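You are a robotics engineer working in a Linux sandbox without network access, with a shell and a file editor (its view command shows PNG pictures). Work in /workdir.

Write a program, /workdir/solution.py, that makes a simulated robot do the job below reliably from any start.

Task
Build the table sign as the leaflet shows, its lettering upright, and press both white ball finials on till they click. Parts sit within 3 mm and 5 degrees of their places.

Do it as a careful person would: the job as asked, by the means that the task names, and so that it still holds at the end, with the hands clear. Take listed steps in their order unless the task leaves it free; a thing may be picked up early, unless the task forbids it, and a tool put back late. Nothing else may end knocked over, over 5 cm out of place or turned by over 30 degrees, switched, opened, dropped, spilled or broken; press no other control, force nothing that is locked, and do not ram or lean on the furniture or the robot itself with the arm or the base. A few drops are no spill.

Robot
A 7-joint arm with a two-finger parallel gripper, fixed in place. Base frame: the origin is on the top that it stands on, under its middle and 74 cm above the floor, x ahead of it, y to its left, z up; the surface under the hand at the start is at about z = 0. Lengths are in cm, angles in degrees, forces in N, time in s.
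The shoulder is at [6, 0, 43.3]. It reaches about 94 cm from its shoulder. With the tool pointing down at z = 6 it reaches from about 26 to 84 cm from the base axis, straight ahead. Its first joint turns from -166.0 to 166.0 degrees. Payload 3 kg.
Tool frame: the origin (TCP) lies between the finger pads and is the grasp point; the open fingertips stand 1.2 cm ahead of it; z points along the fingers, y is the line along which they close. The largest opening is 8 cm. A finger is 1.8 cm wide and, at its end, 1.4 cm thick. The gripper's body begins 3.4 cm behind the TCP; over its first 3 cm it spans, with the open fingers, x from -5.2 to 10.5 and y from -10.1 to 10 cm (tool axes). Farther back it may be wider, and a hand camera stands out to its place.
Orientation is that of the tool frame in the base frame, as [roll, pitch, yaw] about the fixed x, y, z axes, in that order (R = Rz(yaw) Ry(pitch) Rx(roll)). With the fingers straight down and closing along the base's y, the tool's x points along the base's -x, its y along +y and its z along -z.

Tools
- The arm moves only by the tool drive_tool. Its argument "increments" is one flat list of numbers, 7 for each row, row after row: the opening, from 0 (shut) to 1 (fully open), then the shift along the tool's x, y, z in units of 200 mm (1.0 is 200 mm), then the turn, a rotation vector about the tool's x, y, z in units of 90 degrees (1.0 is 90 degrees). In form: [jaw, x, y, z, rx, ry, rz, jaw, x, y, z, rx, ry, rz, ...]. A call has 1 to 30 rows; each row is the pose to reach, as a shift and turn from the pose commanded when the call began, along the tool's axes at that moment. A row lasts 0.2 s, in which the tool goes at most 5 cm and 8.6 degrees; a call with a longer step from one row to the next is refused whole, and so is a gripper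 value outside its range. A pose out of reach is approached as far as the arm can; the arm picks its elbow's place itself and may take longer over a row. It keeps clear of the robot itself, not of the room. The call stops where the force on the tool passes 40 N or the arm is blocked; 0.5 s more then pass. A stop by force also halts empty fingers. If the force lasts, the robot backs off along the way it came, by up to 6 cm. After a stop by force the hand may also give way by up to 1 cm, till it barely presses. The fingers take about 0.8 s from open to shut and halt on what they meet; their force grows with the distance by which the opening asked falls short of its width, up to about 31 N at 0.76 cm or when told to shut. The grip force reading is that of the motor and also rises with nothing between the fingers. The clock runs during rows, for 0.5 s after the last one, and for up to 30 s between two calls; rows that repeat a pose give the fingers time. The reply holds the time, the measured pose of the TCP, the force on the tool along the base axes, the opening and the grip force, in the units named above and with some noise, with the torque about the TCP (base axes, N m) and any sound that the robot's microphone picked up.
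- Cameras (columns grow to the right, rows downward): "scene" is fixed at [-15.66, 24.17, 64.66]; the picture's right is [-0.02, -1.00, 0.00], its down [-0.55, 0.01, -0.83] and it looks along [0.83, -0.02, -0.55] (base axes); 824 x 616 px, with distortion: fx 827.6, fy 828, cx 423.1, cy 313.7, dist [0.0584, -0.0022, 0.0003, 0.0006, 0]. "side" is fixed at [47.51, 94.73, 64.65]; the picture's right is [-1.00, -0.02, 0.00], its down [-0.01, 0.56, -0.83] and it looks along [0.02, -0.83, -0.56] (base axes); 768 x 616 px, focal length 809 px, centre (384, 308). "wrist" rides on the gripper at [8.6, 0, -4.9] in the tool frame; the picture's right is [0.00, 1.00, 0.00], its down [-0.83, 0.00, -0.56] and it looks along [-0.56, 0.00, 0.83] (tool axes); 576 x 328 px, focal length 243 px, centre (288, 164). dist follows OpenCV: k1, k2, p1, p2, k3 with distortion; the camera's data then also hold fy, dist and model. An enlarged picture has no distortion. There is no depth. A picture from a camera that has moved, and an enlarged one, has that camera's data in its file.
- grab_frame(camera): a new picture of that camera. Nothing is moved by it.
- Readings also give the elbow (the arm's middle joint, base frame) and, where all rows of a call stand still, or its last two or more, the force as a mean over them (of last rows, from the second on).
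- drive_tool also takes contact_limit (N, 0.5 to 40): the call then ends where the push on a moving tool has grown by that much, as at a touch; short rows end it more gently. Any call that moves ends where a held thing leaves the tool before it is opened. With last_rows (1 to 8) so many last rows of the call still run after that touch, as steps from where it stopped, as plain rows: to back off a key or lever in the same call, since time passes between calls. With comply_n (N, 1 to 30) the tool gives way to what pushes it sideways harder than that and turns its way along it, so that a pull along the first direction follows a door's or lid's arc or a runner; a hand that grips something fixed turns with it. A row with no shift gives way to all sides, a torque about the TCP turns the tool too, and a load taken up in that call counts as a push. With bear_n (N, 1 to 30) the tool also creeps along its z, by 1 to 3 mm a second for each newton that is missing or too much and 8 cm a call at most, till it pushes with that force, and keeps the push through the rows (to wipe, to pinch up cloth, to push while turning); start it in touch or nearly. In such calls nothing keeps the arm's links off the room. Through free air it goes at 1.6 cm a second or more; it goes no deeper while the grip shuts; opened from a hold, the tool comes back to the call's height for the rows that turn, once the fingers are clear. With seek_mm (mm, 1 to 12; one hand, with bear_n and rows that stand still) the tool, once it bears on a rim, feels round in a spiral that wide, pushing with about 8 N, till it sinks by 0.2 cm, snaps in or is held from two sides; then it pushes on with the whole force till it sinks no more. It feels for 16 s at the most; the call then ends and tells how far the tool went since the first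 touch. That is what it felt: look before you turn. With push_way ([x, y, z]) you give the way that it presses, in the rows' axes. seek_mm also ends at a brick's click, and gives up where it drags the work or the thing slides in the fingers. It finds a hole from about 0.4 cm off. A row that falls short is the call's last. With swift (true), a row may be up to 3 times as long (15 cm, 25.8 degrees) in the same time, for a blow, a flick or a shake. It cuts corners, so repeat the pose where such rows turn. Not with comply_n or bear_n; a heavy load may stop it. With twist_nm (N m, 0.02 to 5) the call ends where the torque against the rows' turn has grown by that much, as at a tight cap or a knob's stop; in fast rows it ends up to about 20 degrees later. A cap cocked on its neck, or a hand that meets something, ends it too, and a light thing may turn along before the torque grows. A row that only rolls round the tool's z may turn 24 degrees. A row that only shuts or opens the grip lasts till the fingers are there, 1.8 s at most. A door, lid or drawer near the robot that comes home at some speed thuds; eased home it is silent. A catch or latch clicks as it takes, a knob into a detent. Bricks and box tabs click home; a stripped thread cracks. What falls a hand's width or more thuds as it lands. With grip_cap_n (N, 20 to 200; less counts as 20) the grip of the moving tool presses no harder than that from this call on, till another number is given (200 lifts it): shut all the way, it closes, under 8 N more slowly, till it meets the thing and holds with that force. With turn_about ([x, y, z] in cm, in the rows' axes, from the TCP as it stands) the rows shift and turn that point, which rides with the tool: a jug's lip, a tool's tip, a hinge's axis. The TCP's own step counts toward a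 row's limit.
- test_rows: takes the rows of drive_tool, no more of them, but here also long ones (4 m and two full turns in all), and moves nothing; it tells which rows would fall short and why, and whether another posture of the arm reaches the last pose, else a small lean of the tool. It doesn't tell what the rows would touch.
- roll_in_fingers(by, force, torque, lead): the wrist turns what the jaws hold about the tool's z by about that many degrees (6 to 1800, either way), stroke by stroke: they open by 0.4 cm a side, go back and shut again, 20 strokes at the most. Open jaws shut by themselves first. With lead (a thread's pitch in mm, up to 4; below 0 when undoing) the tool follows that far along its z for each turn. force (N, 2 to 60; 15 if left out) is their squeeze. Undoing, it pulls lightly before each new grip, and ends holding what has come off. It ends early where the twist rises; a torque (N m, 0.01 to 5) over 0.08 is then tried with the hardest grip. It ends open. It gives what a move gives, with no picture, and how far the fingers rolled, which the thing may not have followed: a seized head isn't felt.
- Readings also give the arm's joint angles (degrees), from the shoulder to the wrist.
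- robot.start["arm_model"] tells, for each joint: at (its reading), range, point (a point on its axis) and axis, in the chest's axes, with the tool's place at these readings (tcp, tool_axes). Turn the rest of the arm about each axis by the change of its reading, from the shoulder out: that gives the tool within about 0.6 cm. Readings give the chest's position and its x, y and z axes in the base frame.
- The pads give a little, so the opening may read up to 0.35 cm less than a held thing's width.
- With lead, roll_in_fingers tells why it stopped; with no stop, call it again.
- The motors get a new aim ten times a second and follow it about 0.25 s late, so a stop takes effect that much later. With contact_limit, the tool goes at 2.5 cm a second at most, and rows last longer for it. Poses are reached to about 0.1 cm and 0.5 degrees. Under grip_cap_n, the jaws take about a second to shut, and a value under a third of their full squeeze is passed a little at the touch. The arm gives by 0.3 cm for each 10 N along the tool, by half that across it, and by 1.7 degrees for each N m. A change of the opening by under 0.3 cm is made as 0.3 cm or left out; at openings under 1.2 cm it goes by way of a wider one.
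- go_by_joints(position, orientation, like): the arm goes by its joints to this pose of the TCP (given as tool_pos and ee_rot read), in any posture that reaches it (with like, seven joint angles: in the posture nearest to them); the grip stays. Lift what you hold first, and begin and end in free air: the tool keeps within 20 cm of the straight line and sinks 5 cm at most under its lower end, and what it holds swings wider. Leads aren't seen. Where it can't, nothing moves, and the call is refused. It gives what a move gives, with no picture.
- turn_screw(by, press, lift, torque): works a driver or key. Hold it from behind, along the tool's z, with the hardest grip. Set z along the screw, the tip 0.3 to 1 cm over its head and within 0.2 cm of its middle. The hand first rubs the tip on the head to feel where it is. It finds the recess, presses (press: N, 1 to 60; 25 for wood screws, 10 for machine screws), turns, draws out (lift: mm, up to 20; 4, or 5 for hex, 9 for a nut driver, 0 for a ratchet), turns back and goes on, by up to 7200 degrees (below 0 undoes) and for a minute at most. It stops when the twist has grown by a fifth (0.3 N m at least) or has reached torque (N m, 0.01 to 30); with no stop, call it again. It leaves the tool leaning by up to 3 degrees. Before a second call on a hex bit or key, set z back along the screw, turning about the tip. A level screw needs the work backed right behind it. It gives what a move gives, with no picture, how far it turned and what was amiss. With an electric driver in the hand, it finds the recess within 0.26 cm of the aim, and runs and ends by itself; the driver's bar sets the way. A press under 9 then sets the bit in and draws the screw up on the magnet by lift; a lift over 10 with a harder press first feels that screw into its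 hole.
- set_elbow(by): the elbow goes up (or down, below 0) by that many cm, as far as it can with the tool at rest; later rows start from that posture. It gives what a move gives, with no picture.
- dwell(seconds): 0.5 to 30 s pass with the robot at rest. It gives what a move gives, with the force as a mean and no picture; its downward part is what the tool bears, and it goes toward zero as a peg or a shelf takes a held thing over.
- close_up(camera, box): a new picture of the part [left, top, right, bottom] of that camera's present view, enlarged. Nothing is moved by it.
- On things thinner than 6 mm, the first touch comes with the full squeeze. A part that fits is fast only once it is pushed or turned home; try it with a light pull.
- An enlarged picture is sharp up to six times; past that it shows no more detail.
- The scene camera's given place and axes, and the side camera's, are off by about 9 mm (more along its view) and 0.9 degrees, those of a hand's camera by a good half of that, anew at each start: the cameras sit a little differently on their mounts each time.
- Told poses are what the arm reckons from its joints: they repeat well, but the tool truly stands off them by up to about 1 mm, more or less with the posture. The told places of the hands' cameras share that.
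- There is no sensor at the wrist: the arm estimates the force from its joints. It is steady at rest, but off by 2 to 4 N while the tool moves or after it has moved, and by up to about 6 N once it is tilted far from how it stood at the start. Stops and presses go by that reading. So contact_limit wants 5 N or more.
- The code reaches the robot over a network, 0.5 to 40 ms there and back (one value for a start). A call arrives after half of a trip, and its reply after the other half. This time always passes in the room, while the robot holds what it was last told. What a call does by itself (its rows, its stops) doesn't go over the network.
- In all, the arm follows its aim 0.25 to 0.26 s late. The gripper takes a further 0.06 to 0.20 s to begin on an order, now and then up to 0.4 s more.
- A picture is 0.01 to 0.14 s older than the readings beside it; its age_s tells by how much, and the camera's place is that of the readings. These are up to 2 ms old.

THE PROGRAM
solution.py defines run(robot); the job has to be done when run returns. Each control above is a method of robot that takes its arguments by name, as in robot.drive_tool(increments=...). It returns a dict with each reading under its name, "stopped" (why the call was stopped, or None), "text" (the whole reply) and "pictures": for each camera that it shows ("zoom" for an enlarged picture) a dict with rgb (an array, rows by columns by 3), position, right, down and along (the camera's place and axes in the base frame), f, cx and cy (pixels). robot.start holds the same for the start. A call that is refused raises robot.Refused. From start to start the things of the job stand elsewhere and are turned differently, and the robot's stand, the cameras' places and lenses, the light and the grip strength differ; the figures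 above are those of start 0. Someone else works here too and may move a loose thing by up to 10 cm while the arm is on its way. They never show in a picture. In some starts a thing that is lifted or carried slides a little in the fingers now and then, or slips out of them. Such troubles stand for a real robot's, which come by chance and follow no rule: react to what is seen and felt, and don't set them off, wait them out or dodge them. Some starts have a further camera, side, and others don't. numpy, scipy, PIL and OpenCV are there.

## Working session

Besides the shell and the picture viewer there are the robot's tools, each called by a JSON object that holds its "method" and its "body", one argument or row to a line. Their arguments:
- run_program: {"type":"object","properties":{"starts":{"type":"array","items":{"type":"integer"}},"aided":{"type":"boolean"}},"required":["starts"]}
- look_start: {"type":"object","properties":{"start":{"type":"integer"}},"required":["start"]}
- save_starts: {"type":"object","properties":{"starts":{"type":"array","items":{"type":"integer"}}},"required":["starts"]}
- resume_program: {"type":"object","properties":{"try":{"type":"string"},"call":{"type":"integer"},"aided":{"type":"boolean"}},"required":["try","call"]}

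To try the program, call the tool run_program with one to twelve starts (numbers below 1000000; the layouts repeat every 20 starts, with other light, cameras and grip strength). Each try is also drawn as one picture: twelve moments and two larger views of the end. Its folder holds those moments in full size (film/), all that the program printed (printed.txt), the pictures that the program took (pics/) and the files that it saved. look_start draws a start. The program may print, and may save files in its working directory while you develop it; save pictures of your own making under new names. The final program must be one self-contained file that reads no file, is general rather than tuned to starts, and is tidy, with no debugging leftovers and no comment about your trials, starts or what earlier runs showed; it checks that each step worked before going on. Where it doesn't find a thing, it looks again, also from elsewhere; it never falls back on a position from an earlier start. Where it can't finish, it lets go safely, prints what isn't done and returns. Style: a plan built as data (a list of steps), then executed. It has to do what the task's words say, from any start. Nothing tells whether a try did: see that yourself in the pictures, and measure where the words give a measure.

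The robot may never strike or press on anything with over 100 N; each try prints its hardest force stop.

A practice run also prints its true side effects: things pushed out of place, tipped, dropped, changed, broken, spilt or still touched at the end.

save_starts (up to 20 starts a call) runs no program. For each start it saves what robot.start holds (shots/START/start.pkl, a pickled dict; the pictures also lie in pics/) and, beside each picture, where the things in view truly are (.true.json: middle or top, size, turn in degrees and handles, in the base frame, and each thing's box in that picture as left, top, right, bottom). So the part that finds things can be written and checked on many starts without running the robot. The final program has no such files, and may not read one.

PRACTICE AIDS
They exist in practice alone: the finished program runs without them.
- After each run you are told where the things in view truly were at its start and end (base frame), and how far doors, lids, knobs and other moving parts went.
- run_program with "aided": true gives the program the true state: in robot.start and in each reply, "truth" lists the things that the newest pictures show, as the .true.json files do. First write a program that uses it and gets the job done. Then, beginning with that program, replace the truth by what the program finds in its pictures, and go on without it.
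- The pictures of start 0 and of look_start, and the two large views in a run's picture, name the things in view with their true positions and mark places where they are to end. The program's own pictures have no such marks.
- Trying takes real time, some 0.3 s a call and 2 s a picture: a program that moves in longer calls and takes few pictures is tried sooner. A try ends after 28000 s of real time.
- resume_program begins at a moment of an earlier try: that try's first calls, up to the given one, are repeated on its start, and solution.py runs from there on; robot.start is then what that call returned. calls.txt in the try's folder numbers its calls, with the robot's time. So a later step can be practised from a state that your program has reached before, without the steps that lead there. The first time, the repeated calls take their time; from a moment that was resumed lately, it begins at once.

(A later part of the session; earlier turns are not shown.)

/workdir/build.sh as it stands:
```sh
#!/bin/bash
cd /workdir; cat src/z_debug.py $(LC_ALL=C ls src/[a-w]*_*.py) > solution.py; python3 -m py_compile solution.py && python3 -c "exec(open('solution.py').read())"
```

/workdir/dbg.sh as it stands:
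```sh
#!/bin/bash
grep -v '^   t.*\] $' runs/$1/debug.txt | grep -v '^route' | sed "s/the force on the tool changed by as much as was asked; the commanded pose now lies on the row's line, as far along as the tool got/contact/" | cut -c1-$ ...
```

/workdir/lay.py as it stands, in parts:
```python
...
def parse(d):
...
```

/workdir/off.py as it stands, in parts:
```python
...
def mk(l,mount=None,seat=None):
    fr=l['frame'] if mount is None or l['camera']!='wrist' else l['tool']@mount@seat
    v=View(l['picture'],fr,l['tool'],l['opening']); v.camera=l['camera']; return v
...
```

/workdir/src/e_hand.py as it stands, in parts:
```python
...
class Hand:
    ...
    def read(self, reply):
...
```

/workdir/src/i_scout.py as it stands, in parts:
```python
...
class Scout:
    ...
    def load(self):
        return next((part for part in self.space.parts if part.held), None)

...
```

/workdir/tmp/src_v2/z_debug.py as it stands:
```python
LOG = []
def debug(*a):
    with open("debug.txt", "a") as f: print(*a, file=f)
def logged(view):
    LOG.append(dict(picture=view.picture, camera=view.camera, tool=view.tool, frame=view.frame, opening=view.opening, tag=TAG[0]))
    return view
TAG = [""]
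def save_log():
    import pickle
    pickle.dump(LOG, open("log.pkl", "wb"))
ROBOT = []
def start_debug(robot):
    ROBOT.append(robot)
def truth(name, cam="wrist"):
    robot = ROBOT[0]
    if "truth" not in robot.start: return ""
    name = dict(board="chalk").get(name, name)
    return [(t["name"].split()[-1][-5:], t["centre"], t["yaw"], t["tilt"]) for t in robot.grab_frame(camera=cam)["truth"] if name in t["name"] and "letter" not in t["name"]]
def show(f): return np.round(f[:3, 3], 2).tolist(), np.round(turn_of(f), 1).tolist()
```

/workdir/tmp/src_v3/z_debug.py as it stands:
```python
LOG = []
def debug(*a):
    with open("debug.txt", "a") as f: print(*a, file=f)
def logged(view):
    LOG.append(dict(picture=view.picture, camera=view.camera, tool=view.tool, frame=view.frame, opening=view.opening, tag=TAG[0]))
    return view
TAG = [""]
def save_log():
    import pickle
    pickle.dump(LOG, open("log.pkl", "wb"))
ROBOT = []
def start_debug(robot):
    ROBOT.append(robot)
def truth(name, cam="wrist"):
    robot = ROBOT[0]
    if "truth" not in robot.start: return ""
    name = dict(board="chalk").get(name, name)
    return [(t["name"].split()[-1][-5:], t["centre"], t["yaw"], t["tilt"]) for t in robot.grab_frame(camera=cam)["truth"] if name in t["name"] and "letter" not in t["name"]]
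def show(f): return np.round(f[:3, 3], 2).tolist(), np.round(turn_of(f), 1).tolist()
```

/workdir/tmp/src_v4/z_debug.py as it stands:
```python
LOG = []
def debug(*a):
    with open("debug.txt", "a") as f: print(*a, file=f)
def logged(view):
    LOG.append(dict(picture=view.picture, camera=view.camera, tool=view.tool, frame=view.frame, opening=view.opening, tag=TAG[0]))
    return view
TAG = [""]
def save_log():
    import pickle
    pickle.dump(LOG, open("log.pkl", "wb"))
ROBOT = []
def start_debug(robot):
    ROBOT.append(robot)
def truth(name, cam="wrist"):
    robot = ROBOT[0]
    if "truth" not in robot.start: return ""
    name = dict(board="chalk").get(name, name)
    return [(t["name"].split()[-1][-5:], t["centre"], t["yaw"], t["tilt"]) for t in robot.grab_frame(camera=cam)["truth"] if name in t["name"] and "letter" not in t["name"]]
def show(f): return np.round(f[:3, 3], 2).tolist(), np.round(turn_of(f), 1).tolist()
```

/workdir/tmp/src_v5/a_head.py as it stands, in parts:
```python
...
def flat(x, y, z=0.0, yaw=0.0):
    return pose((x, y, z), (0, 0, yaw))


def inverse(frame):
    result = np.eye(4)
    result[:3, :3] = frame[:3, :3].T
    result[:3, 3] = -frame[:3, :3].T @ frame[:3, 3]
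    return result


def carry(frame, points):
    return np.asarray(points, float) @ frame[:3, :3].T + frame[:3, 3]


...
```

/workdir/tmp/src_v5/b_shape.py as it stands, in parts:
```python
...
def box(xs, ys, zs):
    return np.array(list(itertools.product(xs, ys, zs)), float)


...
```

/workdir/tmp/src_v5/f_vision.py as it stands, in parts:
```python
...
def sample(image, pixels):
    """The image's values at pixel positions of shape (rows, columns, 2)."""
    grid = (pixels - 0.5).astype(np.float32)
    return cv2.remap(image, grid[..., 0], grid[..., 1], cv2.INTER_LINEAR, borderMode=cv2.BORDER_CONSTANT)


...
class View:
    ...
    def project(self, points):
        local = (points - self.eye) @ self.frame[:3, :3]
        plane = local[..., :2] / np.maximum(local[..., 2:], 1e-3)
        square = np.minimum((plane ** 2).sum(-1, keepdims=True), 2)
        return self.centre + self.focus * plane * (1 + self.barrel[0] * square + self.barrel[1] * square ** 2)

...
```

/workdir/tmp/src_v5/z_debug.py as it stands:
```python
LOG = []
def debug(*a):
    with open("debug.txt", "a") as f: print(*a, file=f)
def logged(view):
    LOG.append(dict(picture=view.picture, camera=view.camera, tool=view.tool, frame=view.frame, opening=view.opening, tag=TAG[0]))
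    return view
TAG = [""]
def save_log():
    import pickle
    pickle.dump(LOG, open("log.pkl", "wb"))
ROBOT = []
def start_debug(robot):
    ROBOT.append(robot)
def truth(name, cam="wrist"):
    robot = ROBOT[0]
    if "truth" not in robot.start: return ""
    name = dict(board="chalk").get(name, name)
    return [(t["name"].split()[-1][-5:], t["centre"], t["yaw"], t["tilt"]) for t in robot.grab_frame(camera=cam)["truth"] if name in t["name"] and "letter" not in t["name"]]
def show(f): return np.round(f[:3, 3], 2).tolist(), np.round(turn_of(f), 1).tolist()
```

{"method": "resume_program", "body": {
  "try": "runs/039_start538",
  "call": 68,
  "aided": true
}}

```text
start 538: the program ran to its end; ended at 644 s after 315 calls; force stops 0; side effects: none; picture: runs/041_start538/film.png
truly, at the start (base frame, cm): terrazzo sign foot middle [14.0, 51.0, 1.6], turned 19.0 degrees; grooved post middle [15.3, 67.5, 8.0], turned 0.0 degrees; grooved post middle [21.7, 67.5, 8.0], turned 0.0 degrees; treats chalkboard middle [27.5, 32.0, 7.2], turned -90.0 degrees; white ball finial middle [16.7, 37.9, 1.1], turned -175.0 degrees; white ball finial middle [21.1, 38.6, 1.1], turned 81.0 degrees; leaflet middle [39.5, 69.9, 13.3], turned -82.0 degrees; pink letter block middle [20.3, 9.0, 1.5], turned -90.0 degrees; yellow letter block middle [13.5, 9.5, 1.5], turned 0.0 degrees
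truly, at the end (base frame, cm): terrazzo sign foot middle [14.0, 51.0, 1.6], turned 19.0 degrees; grooved post middle [7.7, 48.8, 8.7], turned -161.0 degrees; grooved post middle [20.3, 53.2, 8.7], turned 19.0 degrees; treats chalkboard middle [27.5, 32.0, 7.2], turned -90.0 degrees; white ball finial middle [16.7, 37.9, 1.1], turned -175.0 degrees; white ball finial middle [21.1, 38.6, 1.1], turned 81.0 degrees
stand the first post in the foot True
stand the second post in the foot True
```

```bash
cd /workdir && ./build.sh && cp -r src tmp/src_v6 && cat ev.py
```

```text
import sys,glob,re,ast,numpy as np
for d in sorted(glob.glob(f'runs/{sys.argv[1]}_start*')):
    print('##',d[5:])
    last=None
    for l in open(d+'/debug.txt'):
        if l.startswith('=====') and '[(' in l:
            T=ast.literal_eval(l[l.index('[('):]); step=l[6:l.index('[(')]
            if last:
                for t in T:
                    same=[u for u in last if u[0]==t[0]]
                    if same and t[1][2]<3 and min(np.linalg.norm(np.subtract(t[1],u[1])) for u in same)>0.25 and len(same)>=sum(u[0]==t[0] for u in T): print('  moved before',step,t,same)
            last=T
        m=re.match(r"fit \['(\w+)'\] held q ([\d.]+) \[(.*?)\] \[(.*?)\]",l)
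        if m:
            dd=np.array(m[3].split(),float); t=np.array(m[4].split(),float)
            if abs(dd).max()>0.25 or abs(t).max()>1.5 or float(m[2])<0.68: print('  ',l.strip()[:110])
        if l.startswith(('LOST','TROUBLE','NOT SEEN')): print('  ',l.strip()[:int(sys.argv[2]) if len(sys.argv)>2 else 90])
        if 'left the tool' in l or 'thud' in l or 'out of reach' in l or 'passe' in l: print('  ',l.strip()[:200])
```

{"method": "run_program", "body": {
  "starts": [540,541,542,543,544,545,546,547,548,549,550,551]
}}

```text
start 540: the program ran to its end; ended at 498 s after 309 calls; force stops 0; side effects: none; picture: runs/042_start540/film.png
truly, at the start (base frame, cm): terrazzo sign foot middle [52.2, 25.7, 1.6], turned 105.0 degrees; grooved post middle [69.2, 40.4, 8.0], turned -45.0 degrees; grooved post middle [73.7, 35.9, 8.0], turned -45.0 degrees; treats chalkboard middle [52.7, 6.7, 7.2], turned -135.0 degrees; white ball finial middle [39.9, 17.5, 1.1], turned 147.0 degrees; white ball finial middle [67.5, 28.8, 1.1], turned 121.0 degrees
truly, at the end (base frame, cm): terrazzo sign foot middle [52.2, 25.7, 1.6], turned 105.0 degrees; grooved post middle [53.9, 19.3, 8.7], turned -76.0 degrees; grooved post middle [50.6, 32.2, 8.7], turned 105.0 degrees; treats chalkboard middle [52.2, 25.8, 9.2], turned -75.0 degrees; white ball finial middle [54.0, 18.8, 16.1], turned -173.0 degrees; white ball finial middle [50.4, 32.6, 16.1], turned 18.0 degrees; leaflet middle [77.7, 8.7, 13.3], turned -132.0 degrees
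The sign is built.

start 541: the program ran to its end; ended at 822 s after 504 calls; force stops 0; side effects: none; picture: runs/042_start541/film.png
truly, at the start (base frame, cm): terrazzo sign foot middle [54.4, 24.3, 1.6], turned 127.0 degrees; grooved post middle [62.1, 40.4, 8.0], turned -45.0 degrees; grooved post middle [66.6, 35.9, 8.0], turned -45.0 degrees; treats chalkboard middle [45.6, 6.7, 7.2], turned -135.0 degrees; white ball finial middle [45.1, 19.5, 1.1], turned -17.0 degrees; white ball finial middle [33.4, 29.9, 1.1], turned -69.0 degrees
truly, at the end (base frame, cm): terrazzo sign foot middle [54.4, 24.3, 1.6], turned 127.0 degrees; grooved post middle [50.4, 29.6, 8.7], turned 127.0 degrees; grooved post middle [58.4, 19.0, 8.7], turned -54.0 degrees; treats chalkboard middle [54.4, 24.4, 9.2], turned 127.0 degrees; white ball finial middle [58.7, 18.6, 16.1], turned 112.0 degrees; white ball finial middle [50.1, 30.0, 16.1], turned 173.0 degrees; leaflet middle [74.9, 8.2, 13.3], turned -139.0 degrees
Setback while trying to stand the first post in the foot: the post is not in the fingers.
Setback while trying to stand the first post in the foot: the post has slid far in the fingers.
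Setback while trying to stand the first post in the foot: the post has slid far in the fingers.
The sign is built.

start 542: the program ran to its end; ended at 639 s after 403 calls; force stops 0; side effects: none; picture: runs/042_start542/film.png
truly, at the start (base frame, cm): terrazzo sign foot middle [42.1, -17.1, 1.6], turned -22.0 degrees; grooved post middle [57.5, -20.3, 8.0], turned -90.0 degrees; grooved post middle [57.5, -26.7, 8.0], turned -90.0 degrees; treats chalkboard middle [22.0, -32.5, 7.2], turned 180.0 degrees; white ball finial middle [10.9, -29.5, 1.1], turned 143.0 degrees; white ball finial middle [26.5, -10.5, 1.1], turned 149.0 degrees; leaflet middle [54.9, -50.4, 13.3], turned -170.0 degrees; pink letter block middle [-1.0, -25.3, 1.5], turned 180.0 degrees
truly, at the end (base frame, cm): terrazzo sign foot middle [42.1, -17.1, 1.6], turned -22.0 degrees; grooved post middle [35.9, -14.5, 8.7], turned 157.0 degrees; grooved post middle [48.2, -19.6, 8.7], turned -23.0 degrees; treats chalkboard middle [42.1, -17.2, 9.2], turned 157.0 degrees; white ball finial middle [48.7, -19.8, 16.1], turned 176.0 degrees; white ball finial middle [35.4, -14.3, 16.1], turned -173.0 degrees; leaflet middle [54.9, -50.4, 13.3], turned -170.0 degrees
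The sign is built.

start 543: the program ran to its end; ended at 505 s after 314 calls; force stops 0; side effects: none; picture: runs/042_start543/film.png
truly, at the start (base frame, cm): terrazzo sign foot middle [30.7, 64.5, 1.6], turned 93.0 degrees; grooved post middle [15.3, 67.5, 8.0], turned 0.0 degrees; grooved post middle [21.7, 67.5, 8.0], turned 0.0 degrees; treats chalkboard middle [27.5, 32.0, 7.2], turned -90.0 degrees; white ball finial middle [14.3, 40.9, 1.1], turned -5.0 degrees; white ball finial middle [22.1, 47.6, 1.1], turned -110.0 degrees; pink letter block middle [20.3, 9.0, 1.5], turned -90.0 degrees
truly, at the end (base frame, cm): terrazzo sign foot middle [30.7, 64.5, 1.6], turned 93.0 degrees; grooved post middle [31.1, 57.8, 8.7], turned -87.0 degrees; grooved post middle [30.3, 71.2, 8.7], turned 93.0 degrees; treats chalkboard middle [30.7, 64.5, 9.2], turned -87.0 degrees; white ball finial middle [30.3, 71.7, 16.1], turned 165.0 degrees; white ball finial middle [31.1, 57.3, 16.1], turned -101.0 degrees; leaflet middle [49.3, 66.7, 13.3], turned -92.0 degrees
The sign is built.

start 544: the program ran to its end; ended at 477 s after 305 calls; force stops 0; side effects: none; picture: runs/042_start544/film.png
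truly, at the start (base frame, cm): terrazzo sign foot middle [41.5, 29.4, 1.6], turned 120.0 degrees; grooved post middle [69.2, 40.4, 8.0], turned -45.0 degrees; grooved post middle [73.7, 35.9, 8.0], turned -45.0 degrees; treats chalkboard middle [52.7, 6.7, 7.2], turned -135.0 degrees; white ball finial middle [68.1, 33.2, 1.1], turned -8.0 degrees; white ball finial middle [44.6, 7.3, 1.1], turned -81.0 degrees
truly, at the end (base frame, cm): terrazzo sign foot middle [41.5, 29.4, 1.6], turned 120.0 degrees; grooved post middle [38.3, 35.2, 8.7], turned 120.0 degrees; grooved post middle [44.8, 23.6, 8.7], turned -59.0 degrees; treats chalkboard middle [41.6, 29.3, 9.2], turned -60.0 degrees; white ball finial middle [38.0, 35.6, 16.1], turned 82.0 degrees; white ball finial middle [45.1, 23.2, 16.1], turned 72.0 degrees
The sign is built.

start 545: the program ran to its end; ended at 488 s after 309 calls; force stops 0; side effects: none; picture: runs/042_start545/film.png
truly, at the start (base frame, cm): terrazzo sign foot middle [15.5, 56.9, 1.6], turned -144.0 degrees; grooved post middle [20.3, 77.5, 8.0], turned 0.0 degrees; grooved post middle [26.7, 77.5, 8.0], turned 0.0 degrees; treats chalkboard middle [32.5, 42.0, 7.2], turned -90.0 degrees; white ball finial middle [19.1, 69.6, 1.1], turned 70.0 degrees; white ball finial middle [24.7, 30.8, 1.1], turned -38.0 degrees; yellow letter block middle [18.5, 19.5, 1.5], turned 0.0 degrees; pink letter block middle [25.3, 19.0, 1.5], turned -90.0 degrees; purple letter block middle [19.0, 13.2, 1.5], turned -90.0 degrees; red letter block middle [25.7, 13.0, 1.5], turned 90.0 degrees
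truly, at the end (base frame, cm): terrazzo sign foot middle [15.5, 56.9, 1.6], turned -144.0 degrees; grooved post middle [10.2, 52.9, 8.7], turned -143.0 degrees; grooved post middle [20.9, 60.8, 8.7], turned 36.0 degrees; treats chalkboard middle [15.5, 56.9, 9.2], turned -144.0 degrees; white ball finial middle [9.8, 52.6, 16.1], turned -17.0 degrees; white ball finial middle [21.3, 61.1, 16.1], turned 95.0 degrees; leaflet middle [50.9, 74.6, 13.3], turned -79.0 degrees
The sign is built.

start 546: the program ran to its end; ended at 658 s after 321 calls; force stops 13, the hardest at 49 N; side effects: none; picture: runs/042_start546/film.png
truly, at the start (base frame, cm): terrazzo sign foot middle [22.5, 41.1, 1.6], turned 11.0 degrees; grooved post middle [20.3, 57.5, 8.0], turned 0.0 degrees; grooved post middle [26.7, 57.5, 8.0], turned 0.0 degrees; treats chalkboard middle [32.5, 22.0, 7.2], turned -90.0 degrees; white ball finial middle [16.8, 29.8, 1.1], turned 44.0 degrees; white ball finial middle [28.7, 31.2, 1.1], turned -136.0 degrees; leaflet middle [55.8, 56.7, 13.3], turned -90.0 degrees
truly, at the end (base frame, cm): terrazzo sign foot middle [22.5, 41.1, 1.6], turned 11.0 degrees; grooved post middle [16.0, 39.8, 8.7], turned -169.0 degrees; grooved post middle [29.0, 42.4, 8.7], turned 12.0 degrees; treats chalkboard middle [22.5, 41.1, 9.2], turned -168.0 degrees; white ball finial middle [61.0, 17.3, 1.2], turned 98.0 degrees; white ball finial middle [28.7, 31.2, 1.1], turned -136.0 degrees
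Setback while trying to keep the finials within reach: the finial is not in the fingers.
Setback while trying to put the first finial on: the arm met something on its way.
Setback while trying to put the first finial on: the arm met something on its way.
Setback while trying to put the first finial on: the arm met something on its way.
Setback while trying to put the first finial on: the arm met something on its way.
Setback while trying to put the first finial on: the arm met something on its way.
Setback while trying to put the first finial on: the arm met something on its way.
Setback while trying to put the first finial on: the arm met something on its way.
Setback while trying to put the first finial on: the arm met something on its way.
Setback while trying to put the first finial on: the arm met something on its way.
Setback while trying to put the first finial on: the arm met something on its way.
Not done: put the first finial on; have the first finial click home; put the second finial on; have the second finial click home; check the finished sign.

start 547: the program ran to its end; ended at 505 s after 318 calls; force stops 0; side effects: none; picture: runs/042_start547/film.png
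truly, at the start (base frame, cm): terrazzo sign foot middle [23.8, -61.1, 1.6], turned 30.0 degrees; grooved post middle [36.9, -65.6, 8.0], turned -135.0 degrees; grooved post middle [32.4, -70.2, 8.0], turned -135.0 degrees; treats chalkboard middle [3.2, -49.2, 7.2], turned 135.0 degrees; white ball finial middle [6.0, -28.6, 1.1], turned 75.0 degrees; white ball finial middle [32.5, -45.0, 1.1], turned 171.0 degrees
truly, at the end (base frame, cm): terrazzo sign foot middle [23.8, -61.2, 1.6], turned 30.0 degrees; grooved post middle [29.5, -57.8, 8.7], turned 30.0 degrees; grooved post middle [18.0, -64.5, 8.7], turned -150.0 degrees; treats chalkboard middle [23.8, -61.2, 9.2], turned -149.0 degrees; white ball finial middle [17.6, -64.8, 16.1], turned -135.0 degrees; white ball finial middle [29.9, -57.5, 16.1], turned 74.0 degrees; leaflet middle [6.4, -83.3, 13.3], turned 135.0 degrees
The sign is built.

start 548: the program ran to its end; ended at 549 s after 343 calls; force stops 0; side effects: none; picture: runs/042_start548/film.png
truly, at the start (base frame, cm): terrazzo sign foot middle [35.6, 17.5, 1.6], turned 82.0 degrees; grooved post middle [51.5, 29.8, 8.0], turned -45.0 degrees; grooved post middle [56.0, 25.3, 8.0], turned -45.0 degrees; treats chalkboard middle [35.0, -3.9, 7.2], turned -135.0 degrees; white ball finial middle [34.1, -11.5, 1.1], turned -89.0 degrees; white ball finial middle [27.2, -1.5, 1.1], turned -21.0 degrees
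truly, at the end (base frame, cm): terrazzo sign foot middle [35.6, 17.5, 1.6], turned 82.0 degrees; grooved post middle [34.6, 10.9, 8.7], turned -99.0 degrees; grooved post middle [36.6, 24.1, 8.7], turned 83.0 degrees; treats chalkboard middle [35.7, 17.5, 9.2], turned -99.0 degrees; white ball finial middle [34.5, 10.4, 16.1], turned 21.0 degrees; white ball finial middle [36.7, 24.6, 16.1], turned 37.0 degrees; leaflet middle [65.9, 10.0, 13.3], turned -149.0 degrees
The sign is built.

start 549: the program ran to its end; ended at 1010 s after 610 calls; force stops 0; side effects: none; picture: runs/042_start549/film.png
truly, at the start (base frame, cm): terrazzo sign foot middle [40.5, 15.8, 1.6], turned -101.0 degrees; grooved post middle [58.5, 29.8, 8.0], turned -45.0 degrees; grooved post middle [63.1, 25.3, 8.0], turned -45.0 degrees; treats chalkboard middle [42.1, -3.9, 7.2], turned -135.0 degrees; white ball finial middle [28.8, 7.5, 1.1], turned 18.0 degrees; white ball finial middle [47.9, 5.2, 1.1], turned -49.0 degrees; leaflet middle [61.6, -4.6, 13.3], turned -132.0 degrees; pink letter block middle [20.7, -15.1, 1.5], turned -135.0 degrees; red letter block middle [16.8, -19.6, 1.5], turned 45.0 degrees; yellow letter block middle [16.3, -9.9, 1.5], turned -45.0 degrees
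truly, at the end (base frame, cm): terrazzo sign foot middle [40.5, 15.8, 1.6], turned -101.0 degrees; grooved post middle [39.3, 9.3, 8.7], turned -100.0 degrees; grooved post middle [41.7, 22.4, 8.7], turned 79.0 degrees; treats chalkboard middle [40.5, 15.7, 9.2], turned -101.0 degrees; white ball finial middle [41.8, 22.9, 16.1], turned 53.0 degrees; white ball finial middle [39.2, 8.8, 16.1], turned 76.0 degrees; leaflet middle [61.6, -4.6, 13.3], turned -132.0 degrees; yellow letter block middle [16.3, -9.9, 1.5], turned -45.0 degrees; pink letter block middle [20.7, -15.1, 1.5], turned -135.0 degrees
Setback while trying to stand the second post in the foot: the post is not in the fingers.
Setback while trying to stand the second post in the foot: the post is not in the fingers.
The sign is built.

start 550: the program ran to its end; ended at 1337 s after 769 calls; force stops 0; side effects: none; picture: runs/042_start550/film.png
truly, at the start (base frame, cm): terrazzo sign foot middle [10.1, 40.0, 1.6], turned 2.0 degrees; grooved post middle [15.3, 62.5, 8.0], turned 0.0 degrees; grooved post middle [21.7, 62.5, 8.0], turned 0.0 degrees; treats chalkboard middle [27.5, 27.0, 7.2], turned -90.0 degrees; white ball finial middle [39.3, 32.0, 1.1], turned 172.0 degrees; white ball finial middle [12.3, 58.3, 1.1], turned 10.0 degrees; leaflet middle [44.2, 59.0, 13.3], turned -89.0 degrees
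truly, at the end (base frame, cm): terrazzo sign foot middle [10.1, 40.0, 1.6], turned 2.0 degrees; grooved post middle [16.7, 40.2, 8.7], turned 2.0 degrees; grooved post middle [3.4, 39.8, 8.7], turned -178.0 degrees; treats chalkboard middle [10.1, 40.0, 9.2], turned -178.0 degrees; white ball finial middle [2.9, 39.8, 16.1], turned -71.0 degrees; white ball finial middle [17.2, 40.3, 16.1], turned 72.0 degrees
Setback while trying to slide the board down the grooves: the board has slid far in the fingers.
Setback while trying to put the first finial on: the finial is not in the fingers.
Setback while trying to put the second finial on: the finial is not in the fingers.
Setback while trying to put the second finial on: the fingers met something on the way to the finial.
Setback while trying to put the second finial on: the fingers met something on the way to the finial.
Setback while trying to put the second finial on: the finial is not seen in the fingers.
The sign is built.

start 551: the program ran to its end; ended at 508 s after 318 calls; force stops 0; side effects: none; picture: runs/042_start551/film.png
truly, at the start (base frame, cm): terrazzo sign foot middle [2.3, 70.7, 1.6], turned 115.0 degrees; grooved post middle [15.3, 72.5, 8.0], turned 0.0 degrees; grooved post middle [21.7, 72.5, 8.0], turned 0.0 degrees; treats chalkboard middle [27.5, 37.0, 7.2], turned -90.0 degrees; white ball finial middle [36.7, 38.2, 1.1], turned -58.0 degrees; white ball finial middle [6.1, 44.2, 1.1], turned -39.0 degrees
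truly, at the end (base frame, cm): terrazzo sign foot middle [2.3, 70.7, 1.6], turned 115.0 degrees; grooved post middle [5.2, 64.7, 8.7], turned -65.0 degrees; grooved post middle [-0.5, 76.8, 8.7], turned 115.0 degrees; treats chalkboard middle [2.3, 70.8, 9.2], turned -65.0 degrees; white ball finial middle [5.4, 64.2, 16.1], turned 27.0 degrees; white ball finial middle [-0.7, 77.2, 16.1], turned 163.0 degrees
The sign is built.
```

```bash
cd /workdir && ./dbg.sh 042_start546 230 | grep -v "^fit" | sed -n '/keep the finials/,$p' | grep -v "^stroke\|^eased\|^lower\|^TRUTH" | head -60
```

```text
===== keep the finials within reach 
room for ball ([16.73, 29.89, -0.0], [0.0, -0.0, -0.0]) 8.463629883578207 22.375450098215605
free spot [53. 18.  0.] 18.010185648508944 1.0
set aside 8 pick slant 20 handle 1.7 put slant 20 lean 0 -> 0
   t 122.0 p [52.81, 17.86, 21.73] F [-1.5, -0.9, -1.0] w 0.0 q [40, 22, -18, 122, 4, 57, -11] ['heard: thud', 'stopped in row 18: the held thing left the tool; the commanded pose is now the measured one']
TROUBLE the finial is not in the fingers  
spot finial ([60.77, 17.5, 0.0], [0.0, 0.0, 0.0]) 0.81
   t 151.1 p [61.04, 16.64, 26.79] F [-0.1, -1.8, -0.9] w 3.61 q [29, 17, -9, 124, -27, 39, -69] ['stops so far: 1, the hardest at 40 N', 'stopped in row 26: the force on the tool passed its limit at 40 N (the readings are from af
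   t 152.1 p [61.02, 16.66, 26.79] F [-0.1, -1.7, -0.6] w 3.61 q [29, 17, -9, 124, -27, 39, -69] ['stops so far: 1, the hardest at 40 N']
   t 153.5 p [60.78, 16.62, 26.77] F [-0.8, 0.5, -1.6] w 3.61 q [30, 17, -10, 123, -28, 41, -65] ['stops so far: 2, the hardest at 40 N', 'stopped in row 4: the force on the tool passed its limit at 40 N (the readings are from aft
   t 154.5 p [60.8, 16.66, 26.76] F [-0.7, 0.2, -2.1] w 3.61 q [30, 17, -9, 123, -27, 42, -65] ['stops so far: 2, the hardest at 40 N']
   t 155.7 p [60.89, 16.66, 26.8] F [0.4, -1.6, -0.8] w 3.61 q [29, 17, -9, 123, -27, 41, -67] ['stops so far: 3, the hardest at 40 N', 'stopped in row 3: the force on the tool passed its limit at 40 N (the readings are from after
   t 156.7 p [60.88, 16.65, 26.8] F [-0.6, -1.4, -0.3] w 3.61 q [29, 17, -9, 123, -27, 41, -68] ['stops so far: 3, the hardest at 40 N']
   t 159.9 p [46.54, 5.25, 29.97] F [2.0, -0.9, -3.5] w 3.61 q [19, -13, -13, 157, 1, 31, -34] ['stops so far: 3, the hardest at 40 N']
   t 161.0 p [46.54, 5.28, 29.95] F [1.8, -0.9, -3.5] w 3.61 q [19, -13, -13, 157, 1, 31, -34] ['stops so far: 3, the hardest at 40 N']
   t 162.1 p [46.54, 5.28, 29.95] F [1.7, -0.9, -3.5] w 3.61 q [19, -13, -13, 157, 1, 31, -34] ['stops so far: 3, the hardest at 40 N']
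   t 163.2 p [46.54, 5.28, 29.95] F [1.7, -0.9, -3.5] w 3.61 q [19, -13, -13, 157, 1, 31, -34] ['stops so far: 3, the hardest at 40 N']
   t 163.9 p [46.48, 5.36, 29.96] F [2.0, 0.6, -2.8] w 3.61 q [19, -13, -13, 157, 0, 31, -34] ['stops so far: 3, the hardest at 40 N']
   t 164.9 p [46.48, 5.36, 29.95] F [2.1, 0.6, -2.7] w 3.61 q [19, -13, -13, 157, 0, 31, -34] ['stops so far: 3, the hardest at 40 N']
   t 169.8 p [62.54, 16.63, 26.44] F [-11.0, -5.0, -1.1] w 3.61 q [21, 16, -5, 129, -32, 20, -113] ['stops so far: 3, the hardest at 40 N']
   t 170.8 p [62.54, 16.64, 26.44] F [-11.6, -5.1, -1.0] w 3.61 q [21, 16, -5, 129, -32, 20, -113] ['stops so far: 3, the hardest at 40 N']
   t 172.0 p [62.49, 16.51, 26.48] F [-19.1, -8.2, -1.6] w 3.61 q [20, 16, -5, 130, -32, 19, -115] ['stops so far: 3, the hardest at 40 N']
   t 173.0 p [62.49, 16.54, 26.49] F [-19.1, -7.8, -1.6] w 3.61 q [20, 16, -5, 130, -32, 19, -115] ['stops so far: 3, the hardest at 40 N']
   t 173.8 p [62.46, 16.59, 26.52] F [-24.2, -11.8, 0.3] w 3.61 q [21, 16, -5, 129, -32, 20, -114] ['stops so far: 3, the hardest at 40 N']
   t 174.8 p [62.48, 16.61, 26.51] F [-24.7, -12.2, 0.1] w 3.61 q [21, 16, -5, 129, -32, 20, -114] ['stops so far: 3, the hardest at 40 N']
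EXAMINED finial q 0.93 [60.91 17.37  1.13] lean 101 [(79, 55), (77, 71), (101, 140)] 
room for ball ([28.6, 31.32, -0.0], [0.0, -0.0, 0.0]) 9.715895269817546 10.081024455215973
room for ball ([59.79, 17.32, 1.38], [-1.4, 101.5, 2.3]) 1.0322899728355694 1.0657321427940403
===== stand the first post in the foot 
best grip post 4.6 ([0.0, 0.0, 12.1], [179.3, -0.0, -15.7])
   t 206.4 p [62.47, 16.63, 26.51] F [-24.9, -12.8, 1.2] w 4.21 q [21, 16, -5, 129, -32, 20, -114] ['stops so far: 3, the hardest at 40 N']
   t 210.9 p [25.0, 56.12, 22.48] F [0.7, -0.6, -0.4] w 4.21 q [44, 30, 26, 112, -1, 49, -114] ['stops so far: 3, the hardest at 40 N']
   t 212.0 p [25.01, 56.1, 22.49] F [0.6, -0.7, -0.8] w 4.21 q [44, 30, 26, 112, -1, 49, -114] ['stops so far: 3, the hardest at 40 N']
BY JOINTS [  44.   30.   26.  112.   -1.   49. -114.] [  68.   32.    0.  110.   14.   42. -122.]
   t 213.5 p [26.59, 57.55, 18.75] F [-0.9, -3.5, -0.9] w 4.21 q [67, 33, 2, 110, 13, 42, -122] ['stops so far: 3, the hardest at 40 N']
   t 214.5 p [26.62, 57.54, 18.76] F [-0.8, -3.5, -0.5] w 4.21 q [67, 33, 2, 110, 12, 42, -121] ['stops so far: 3, the hardest at 40 N']
   t 215.7 p [26.62, 57.53, 18.85] F [-0.7, -2.9, 0.2] w 4.21 q [67, 32, 2, 110, 12, 41, -121] ['stops so far: 3, the hardest at 40 N']
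   t 216.7 p [26.62, 57.53, 18.85] F [-0.8, -2.8, 0.0] w 4.21 q [67, 32, 2, 110, 12, 41, -121] ['stops so far: 3, the hardest at 40 N']
   t 217.4 p [26.68, 57.49, 18.77] F [-1.0, -1.4, -1.7] w 4.21 q [66, 32, 2, 110, 13, 42, -122] ['stops so far: 3, the hardest at 40 N']
   t 218.5 p [26.7, 57.5, 18.78] F [-0.7, -1.0, -0.9] w 4.21 q [67, 32, 2, 110, 13, 42, -122] ['stops so far: 3, the hardest at 40 N']
   t 222.5 p [26.76, 57.59, 16.82] F [0.7, -0.2, -1.2] w 4.21 q [67, 35, 2, 110, 12, 40, -122] ['stops so far: 3, the hardest at 40 N']
   t 224.7 p [26.69, 57.56, 12.8] F [0.7, -2.1, 0.3] w 4.21 q [66, 40, 3, 108, 12, 36, -122] ['stops so far: 3, the hardest at 40 N']
   t 225.7 p [26.69, 57.56, 12.79] F [0.9, -1.9, 0.4] w 4.21 q [66, 40, 3, 108, 12, 36, -122] ['stops so far: 3, the hardest at 40 N']
   t 226.5 p [26.69, 57.56, 12.79] F [0.8, -2.0, 0.3] w 4.21 q [66, 40, 3, 108, 12, 36, -122] ['stops so far: 3, the hardest at 40 N']
   t 228.2 p [26.73, 57.55, 12.79] F [-0.2, -0.5, -0.3] w 1.77 q [65, 40, 4, 108, 13, 37, -122] ['stops so far: 3, the hardest at 40 N']
   t 230.0 p [26.79, 57.52, 17.78] F [-0.1, -1.0, -1.3] w 1.77 q [66, 34, 2, 110, 13, 41, -122] ['stops so far: 3, the hardest at 40 N']
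   t 231.0 p [26.77, 57.51, 17.75] F [-0.1, -0.9, -1.4] w 1.77 q [66, 34, 2, 110, 13, 41, -122] ['stops so far: 3, the hardest at 40 N']
   t 235.7 p [29.01, 42.51, 32.21] F [-0.6, -0.2, -1.4] w 1.77 q [57, 1, 2, 134, 9, 52, -138] ['stops so far: 3, the hardest at 40 N']
   t 236.7 p [28.99, 42.54, 32.19] F [-0.6, -0.2, -1.1] w 1.77 q [57, 1, 2, 134, 9, 52, -138] ['stops so far: 3, the hardest at 40 N']
   t 237.9 p [29.0, 42.54, 32.18] F [-1.1, 1.1, -0.6] w 1.77 q [57, 1, 2, 134, 10, 52, -139] ['stops so far: 3, the hardest at 40 N']
   t 238.9 p [29.0, 42.54, 32.18] F [-1.2, 1.1, -0.5] w 1.77 q [57, 1, 2, 134, 10, 52, -139] ['stops so far: 3, the hardest at 40 N']
   t 239.7 p [29.06, 42.44, 32.14] F [-0.7, 1.9, -0.1] w 1.77 q [57, 1, 2, 133, 10, 53, -139] ['stops so far: 3, the hardest at 40 N']
   t 240.7 p [29.06, 42.45, 32.15] F [-0.6, 1.9, -0.1] w 1.77 q [57, 1, 2, 133, 10, 53, -139] ['stops so far: 3, the hardest at 40 N']
   t 249.5 p [29.18, 42.5, 17.16] F [0.2, -1.1, -0.7] w 1.77 q [60, 20, 0, 135, 14, 32, -144] ['stops so far: 3, the hardest at 40 N']
   t 250.2 p [29.21, 42.53, 16.71] F [1.1, -1.0, -0.6] w 1.77 q [60, 21, 1, 135, 14, 32, -144] ['stops so far: 3, the hardest at 40 N']
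   t 251.2 p [29.2, 42.53, 16.72] F [1.0, -1.1, -0.5] w 1.77 q [60, 21, 1, 135, 14, 32, -144] ['stops so far: 3, the hardest at 40 N']
   t 254.1 p [29.2, 42.5, 16.32] F [2.2, -2.1, -0.8] w 1.77 q [59, 21, 1, 135, 15, 31, -145] ['stops so far: 3, the hardest at 40 N']
   t 255.1 p [29.2, 42.51, 16.34] F [2.1, -2.0, -0.8] w 1.77 q [59, 21, 1, 135, 15, 31, -144] ['stops so far: 3, the hardest at 40 N']
   t 256.2 p [29.2, 42.52, 16.0] F [0.6, -1.7, -2.8] w 1.77 q [59, 22, 1, 135, 15, 31, -145] ['stops so far: 3, the hardest at 40 N']
   t 257.4 p [29.22, 42.5, 15.68] F [1.0, -1.4, -0.7] w 1.77 q [59, 22, 1, 135, 15, 30, -145] ['stops so far: 3, the hardest at 40 N']
```

View /workdir/runs/042_start546/film.png

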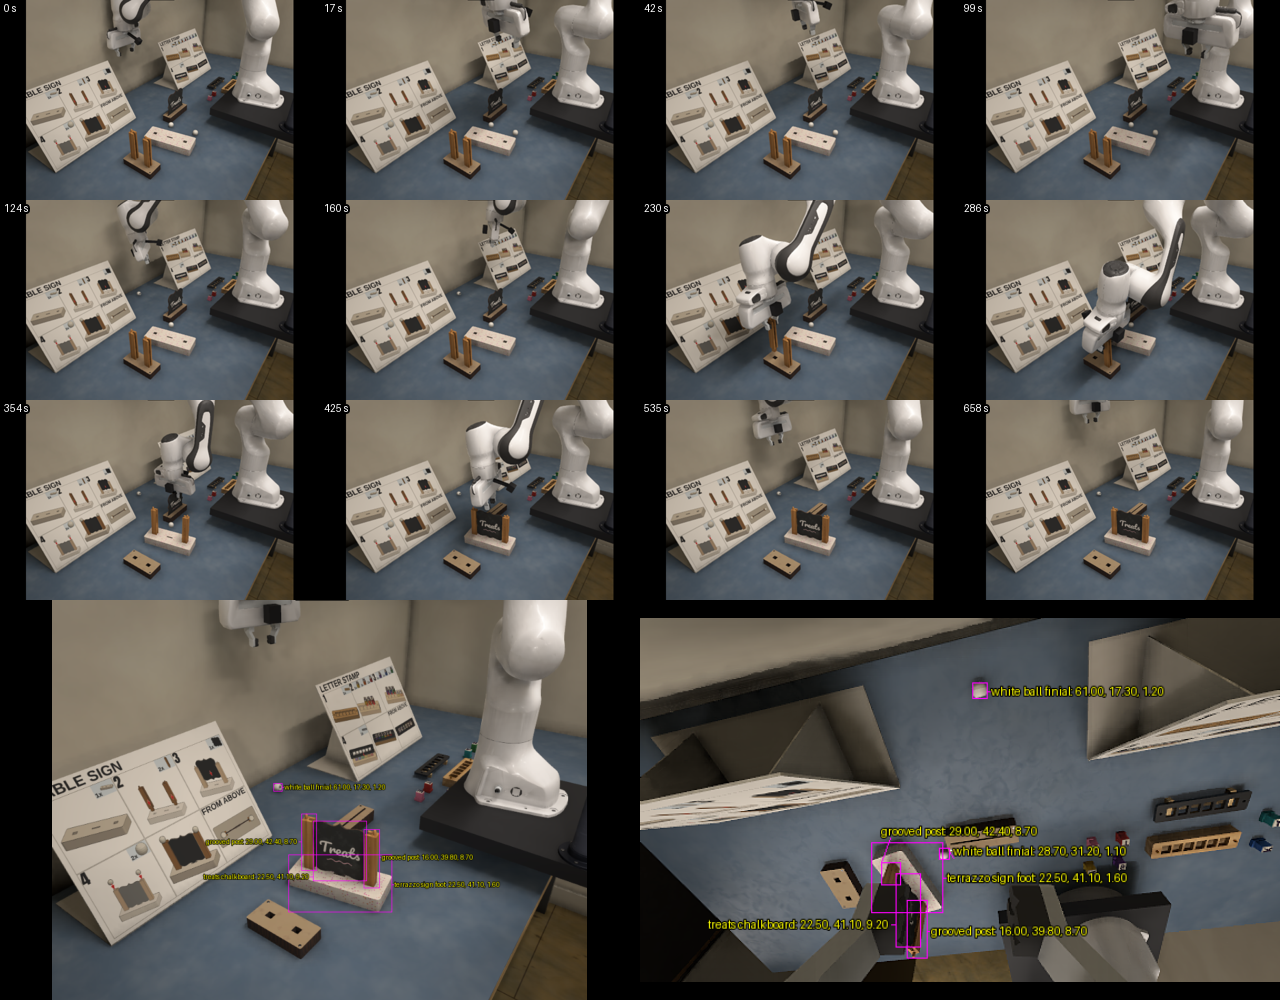

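```bash
cd /workdir && cat off.py; sed -n 1,100p src/f_vision.py
```

```text
import glob,pickle,os
_src=''.join(open(f).read() for f in ['src/z_debug.py']+sorted(glob.glob('src/[a-w]*_*.py')))
exec(compile(_src,'all','exec'))
def debug(*a): pass
from scipy.optimize import least_squares
from mont import mont
RUNS=['006_start5']+['007_start%d'%k for k in (0,2,3,8,9,10,11,18,27)]
def load(r): return pickle.load(open(f'runs/{r}/log.pkl','rb'))
def mk(l,mount=None,seat=None):
    fr=l['frame'] if mount is None or l['camera']!='wrist' else l['tool']@mount@seat
    v=View(l['picture'],fr,l['tool'],l['opening']); v.camera=l['camera']; return v
def draw(view,parts,blockers=(),gain=1.5,im=None,col=(0,255,0)):
    if im is None: im=cv2.convertScaleAbs(view.rgb[...,::-1].copy(),alpha=gain)
    px=trace(parts,np.eye(4),np.zeros(3),view,blockers)[0]
    for u in px: im[int(u[1]),int(u[0])]=col; im[int(u[1]),int(u[0])-1]=col
    return im
np.set_printoptions(suppress=True,linewidth=200,precision=3)


# ---------------------------------------------------------------- pictures

def camera_pose(picture):
    frame = pose(picture["position"])
    axes = np.array([picture["right"], picture["down"], picture["along"]]).T
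    frame[:3, :3] = Rotation.from_matrix(axes).as_matrix()
    return frame


def sample(image, pixels):
    """The image's values at pixel positions of shape (rows, columns, 2)."""
    grid = (pixels - 0.5).astype(np.float32)
    return cv2.remap(image, grid[..., 0], grid[..., 1], cv2.INTER_LINEAR, borderMode=cv2.BORDER_CONSTANT)


def doubled(normals):
    """Directions as doubled angles, so that opposite ones are equal."""
    x, y = normals.T
    return np.c_[x * x - y * y, 2 * x * y]


class View:
    """A picture, the pose of its camera, and where the hand was."""

    def __init__(self, picture, frame, tool, opening):
        self.rgb = picture["rgb"]
        self.size = np.array(self.rgb.shape[1::-1])
        self.focus = np.array([picture["f"], picture.get("fy", picture["f"])])
        self.centre = np.array([picture["cx"], picture["cy"]])
        self.barrel = picture.get("dist", (0.0, 0.0))[:2]
        self.frame, self.tool, self.opening = frame, tool, opening
        self.eye = frame[:3, 3]

    def project(self, points):
        local = (points - self.eye) @ self.frame[:3, :3]
        plane = local[..., :2] / np.maximum(local[..., 2:], 1e-3)
        square = np.minimum((plane ** 2).sum(-1, keepdims=True), 2)
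        return self.centre + self.focus * plane * (1 + self.barrel[0] * square + self.barrel[1] * square ** 2)

    def shows(self, pixels, border=0):
        return ((pixels > border) & (pixels < self.size - border)).all(-1)

    def tones(self):
        return cv2.GaussianBlur(np.sqrt(self.rgb.astype(np.float32) + 4), (0, 0), 0.9)

    def warmth(self):
        """High on everything white or wooden, low on the table and on what is dark."""
        return 2 * np.log(self.tones[..., 0]) - 0.8 * np.log(self.tones[..., 2])

    def tint(self):
        """Red against blue, whatever the brightness."""
        return 2 * np.log(self.tones[..., 0] / self.tones[..., 2])

    def slate(self, table):
        """Near 1 on what is darker and less blue than the table, thin bright strokes left out."""
        ground = np.log(cv2.morphologyEx(self.tones, cv2.MORPH_OPEN, np.ones((7, 7))))
        light, tint = 2 * ground.mean(2), 2 * (ground[..., 0] - ground[..., 2]) - table
        dark = np.median(light[np.abs(tint) < 0.1]) - light
        return np.clip(dark / 0.3 - 0.3, 0, 1) * np.clip(np.minimum(tint / 0.08 - 0.8, (0.75 - tint) / 0.15), 0, 1)

    def tint_at(self, points):
        """The tint where points of shape (rows, columns, 3) show; not a number where they are out of view."""
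        pixels = self.project(points)
        return np.where(self.shows(pixels, 1), sample(self.tint, pixels), np.nan)

    def grain(self):
        """The gradient that noise alone gives."""
        return float(np.median(norm(self.tones[:, 2:] - self.tones[:, :-2]))) + 0.01

    def directions(self):
        """Edge directions as doubled angles, of length near 1 on any clear edge."""
        dx, dy = (cv2.Sobel(self.tones, cv2.CV_32F, *axis, scale=0.25) for axis in ((1, 0), (0, 1)))
        xx, yy, xy = (dx * dx).sum(2), (dy * dy).sum(2), (dx * dy).sum(2)
        level = cv2.dilate(xx + yy, np.ones((5, 5))) + (4 * self.grain) ** 2
        return np.dstack([(xx - yy) / level, 2 * xy / level])

    def edges_near(self, pixels, normals, reach):
        """How far along each normal the nearest clear edge lies, and how clear it is."""
        offsets = np.arange(-reach - 2, reach + 3)
        across = pixels[:, None] + offsets[:, None] * normals[:, None]
        along = normals[:, None, ::-1] * (1, -1)
        profile = np.mean([sample(self.tones, across + k * along) for k in (-1.5, 0, 1.5)], axis=0)
        slope = norm(profile[:, 2:] - profile[:, :-2])
        before, here, after = slope[:, :-2], slope[:, 1:-1], slope[:, 2:]
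        offsets = offsets[2:-2]
        peaks = np.where((here >= before) & (here >= after), here, 0)
        best = np.arange(len(pixels)), np.argmax(peaks * np.exp(-(offsets / reach) ** 2 * 1.5), axis=1)
        fine = 0.5 * (before - after)[best] / np.minimum((before - 2 * here + after)[best], -1e-6)
        gaps = offsets[best[1]] + np.clip(fine, -1, 1)
        found = sample(self.directions, across[best[0], best[1] + 2][None])[0]
        parallel = (unit(found) * doubled(normals)).sum(1) > 0.6
        return gaps, parallel * np.clip(peaks[best] / self.grain / 2.5 - 0.6, 0, 1)
```

```bash
cd /workdir && cat > tmp/wall.py <<'E'
exec(open('lay.py').read())
import sys
ims=[]
for d in sys.argv[1:]:
    parts,L,balls=parse('runs/'+d)
    log=load(d)
    rack=parts['rack']
    if (inverse(rack)@L[0])[0,3]<0: rack=rack@flat(0,0,0,180)
    xs=np.arange(-70,70,0.7); ys=np.arange(-140,50,0.7)
    P=carry(rack,box(xs,ys,[0])).reshape(len(xs),len(ys),3)
    row=[]
    vs=[mk(l) for l in log[:26] if l['picture']['rgb'].shape[1]>=576 and (l['camera']=='scene' or l['picture']['f']<260)]
    print(d,len(vs),[ (inverse(rack)@f)[:2,3].round() for f in L], carry(inverse(rack),(0,0,0)).round())
    for v in [vs[0]]+vs[-4:-1]:
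        im=sample(v.rgb,v.project(P))
        im=cv2.convertScaleAbs(im[...,::-1].copy(),alpha=1.4)
        for x in (40,50): im[int((x+70)/0.7),::4]=(0,255,0)
        row.append(im[::-1,::-1])
    ims.append(np.hstack(row))
cv2.imwrite('tmp/m.png',np.vstack(ims))
E
python3 tmp/wall.py 042_start546 042_start540 042_start542 042_start547 042_start551
```

```text
042_start546 7 [array([32., -1.])] [-23. -58.   0.]
042_start540 6 [array([ 25., -16.])] [-24. -78.   0.]
042_start542 12 [array([27., -3.])] [-24. -57.   0.]
042_start547 6 [array([31., -9.])] [-24. -72.   0.]
042_start551 7 [array([30., -3.])] [-19. -73.  -0.]
```

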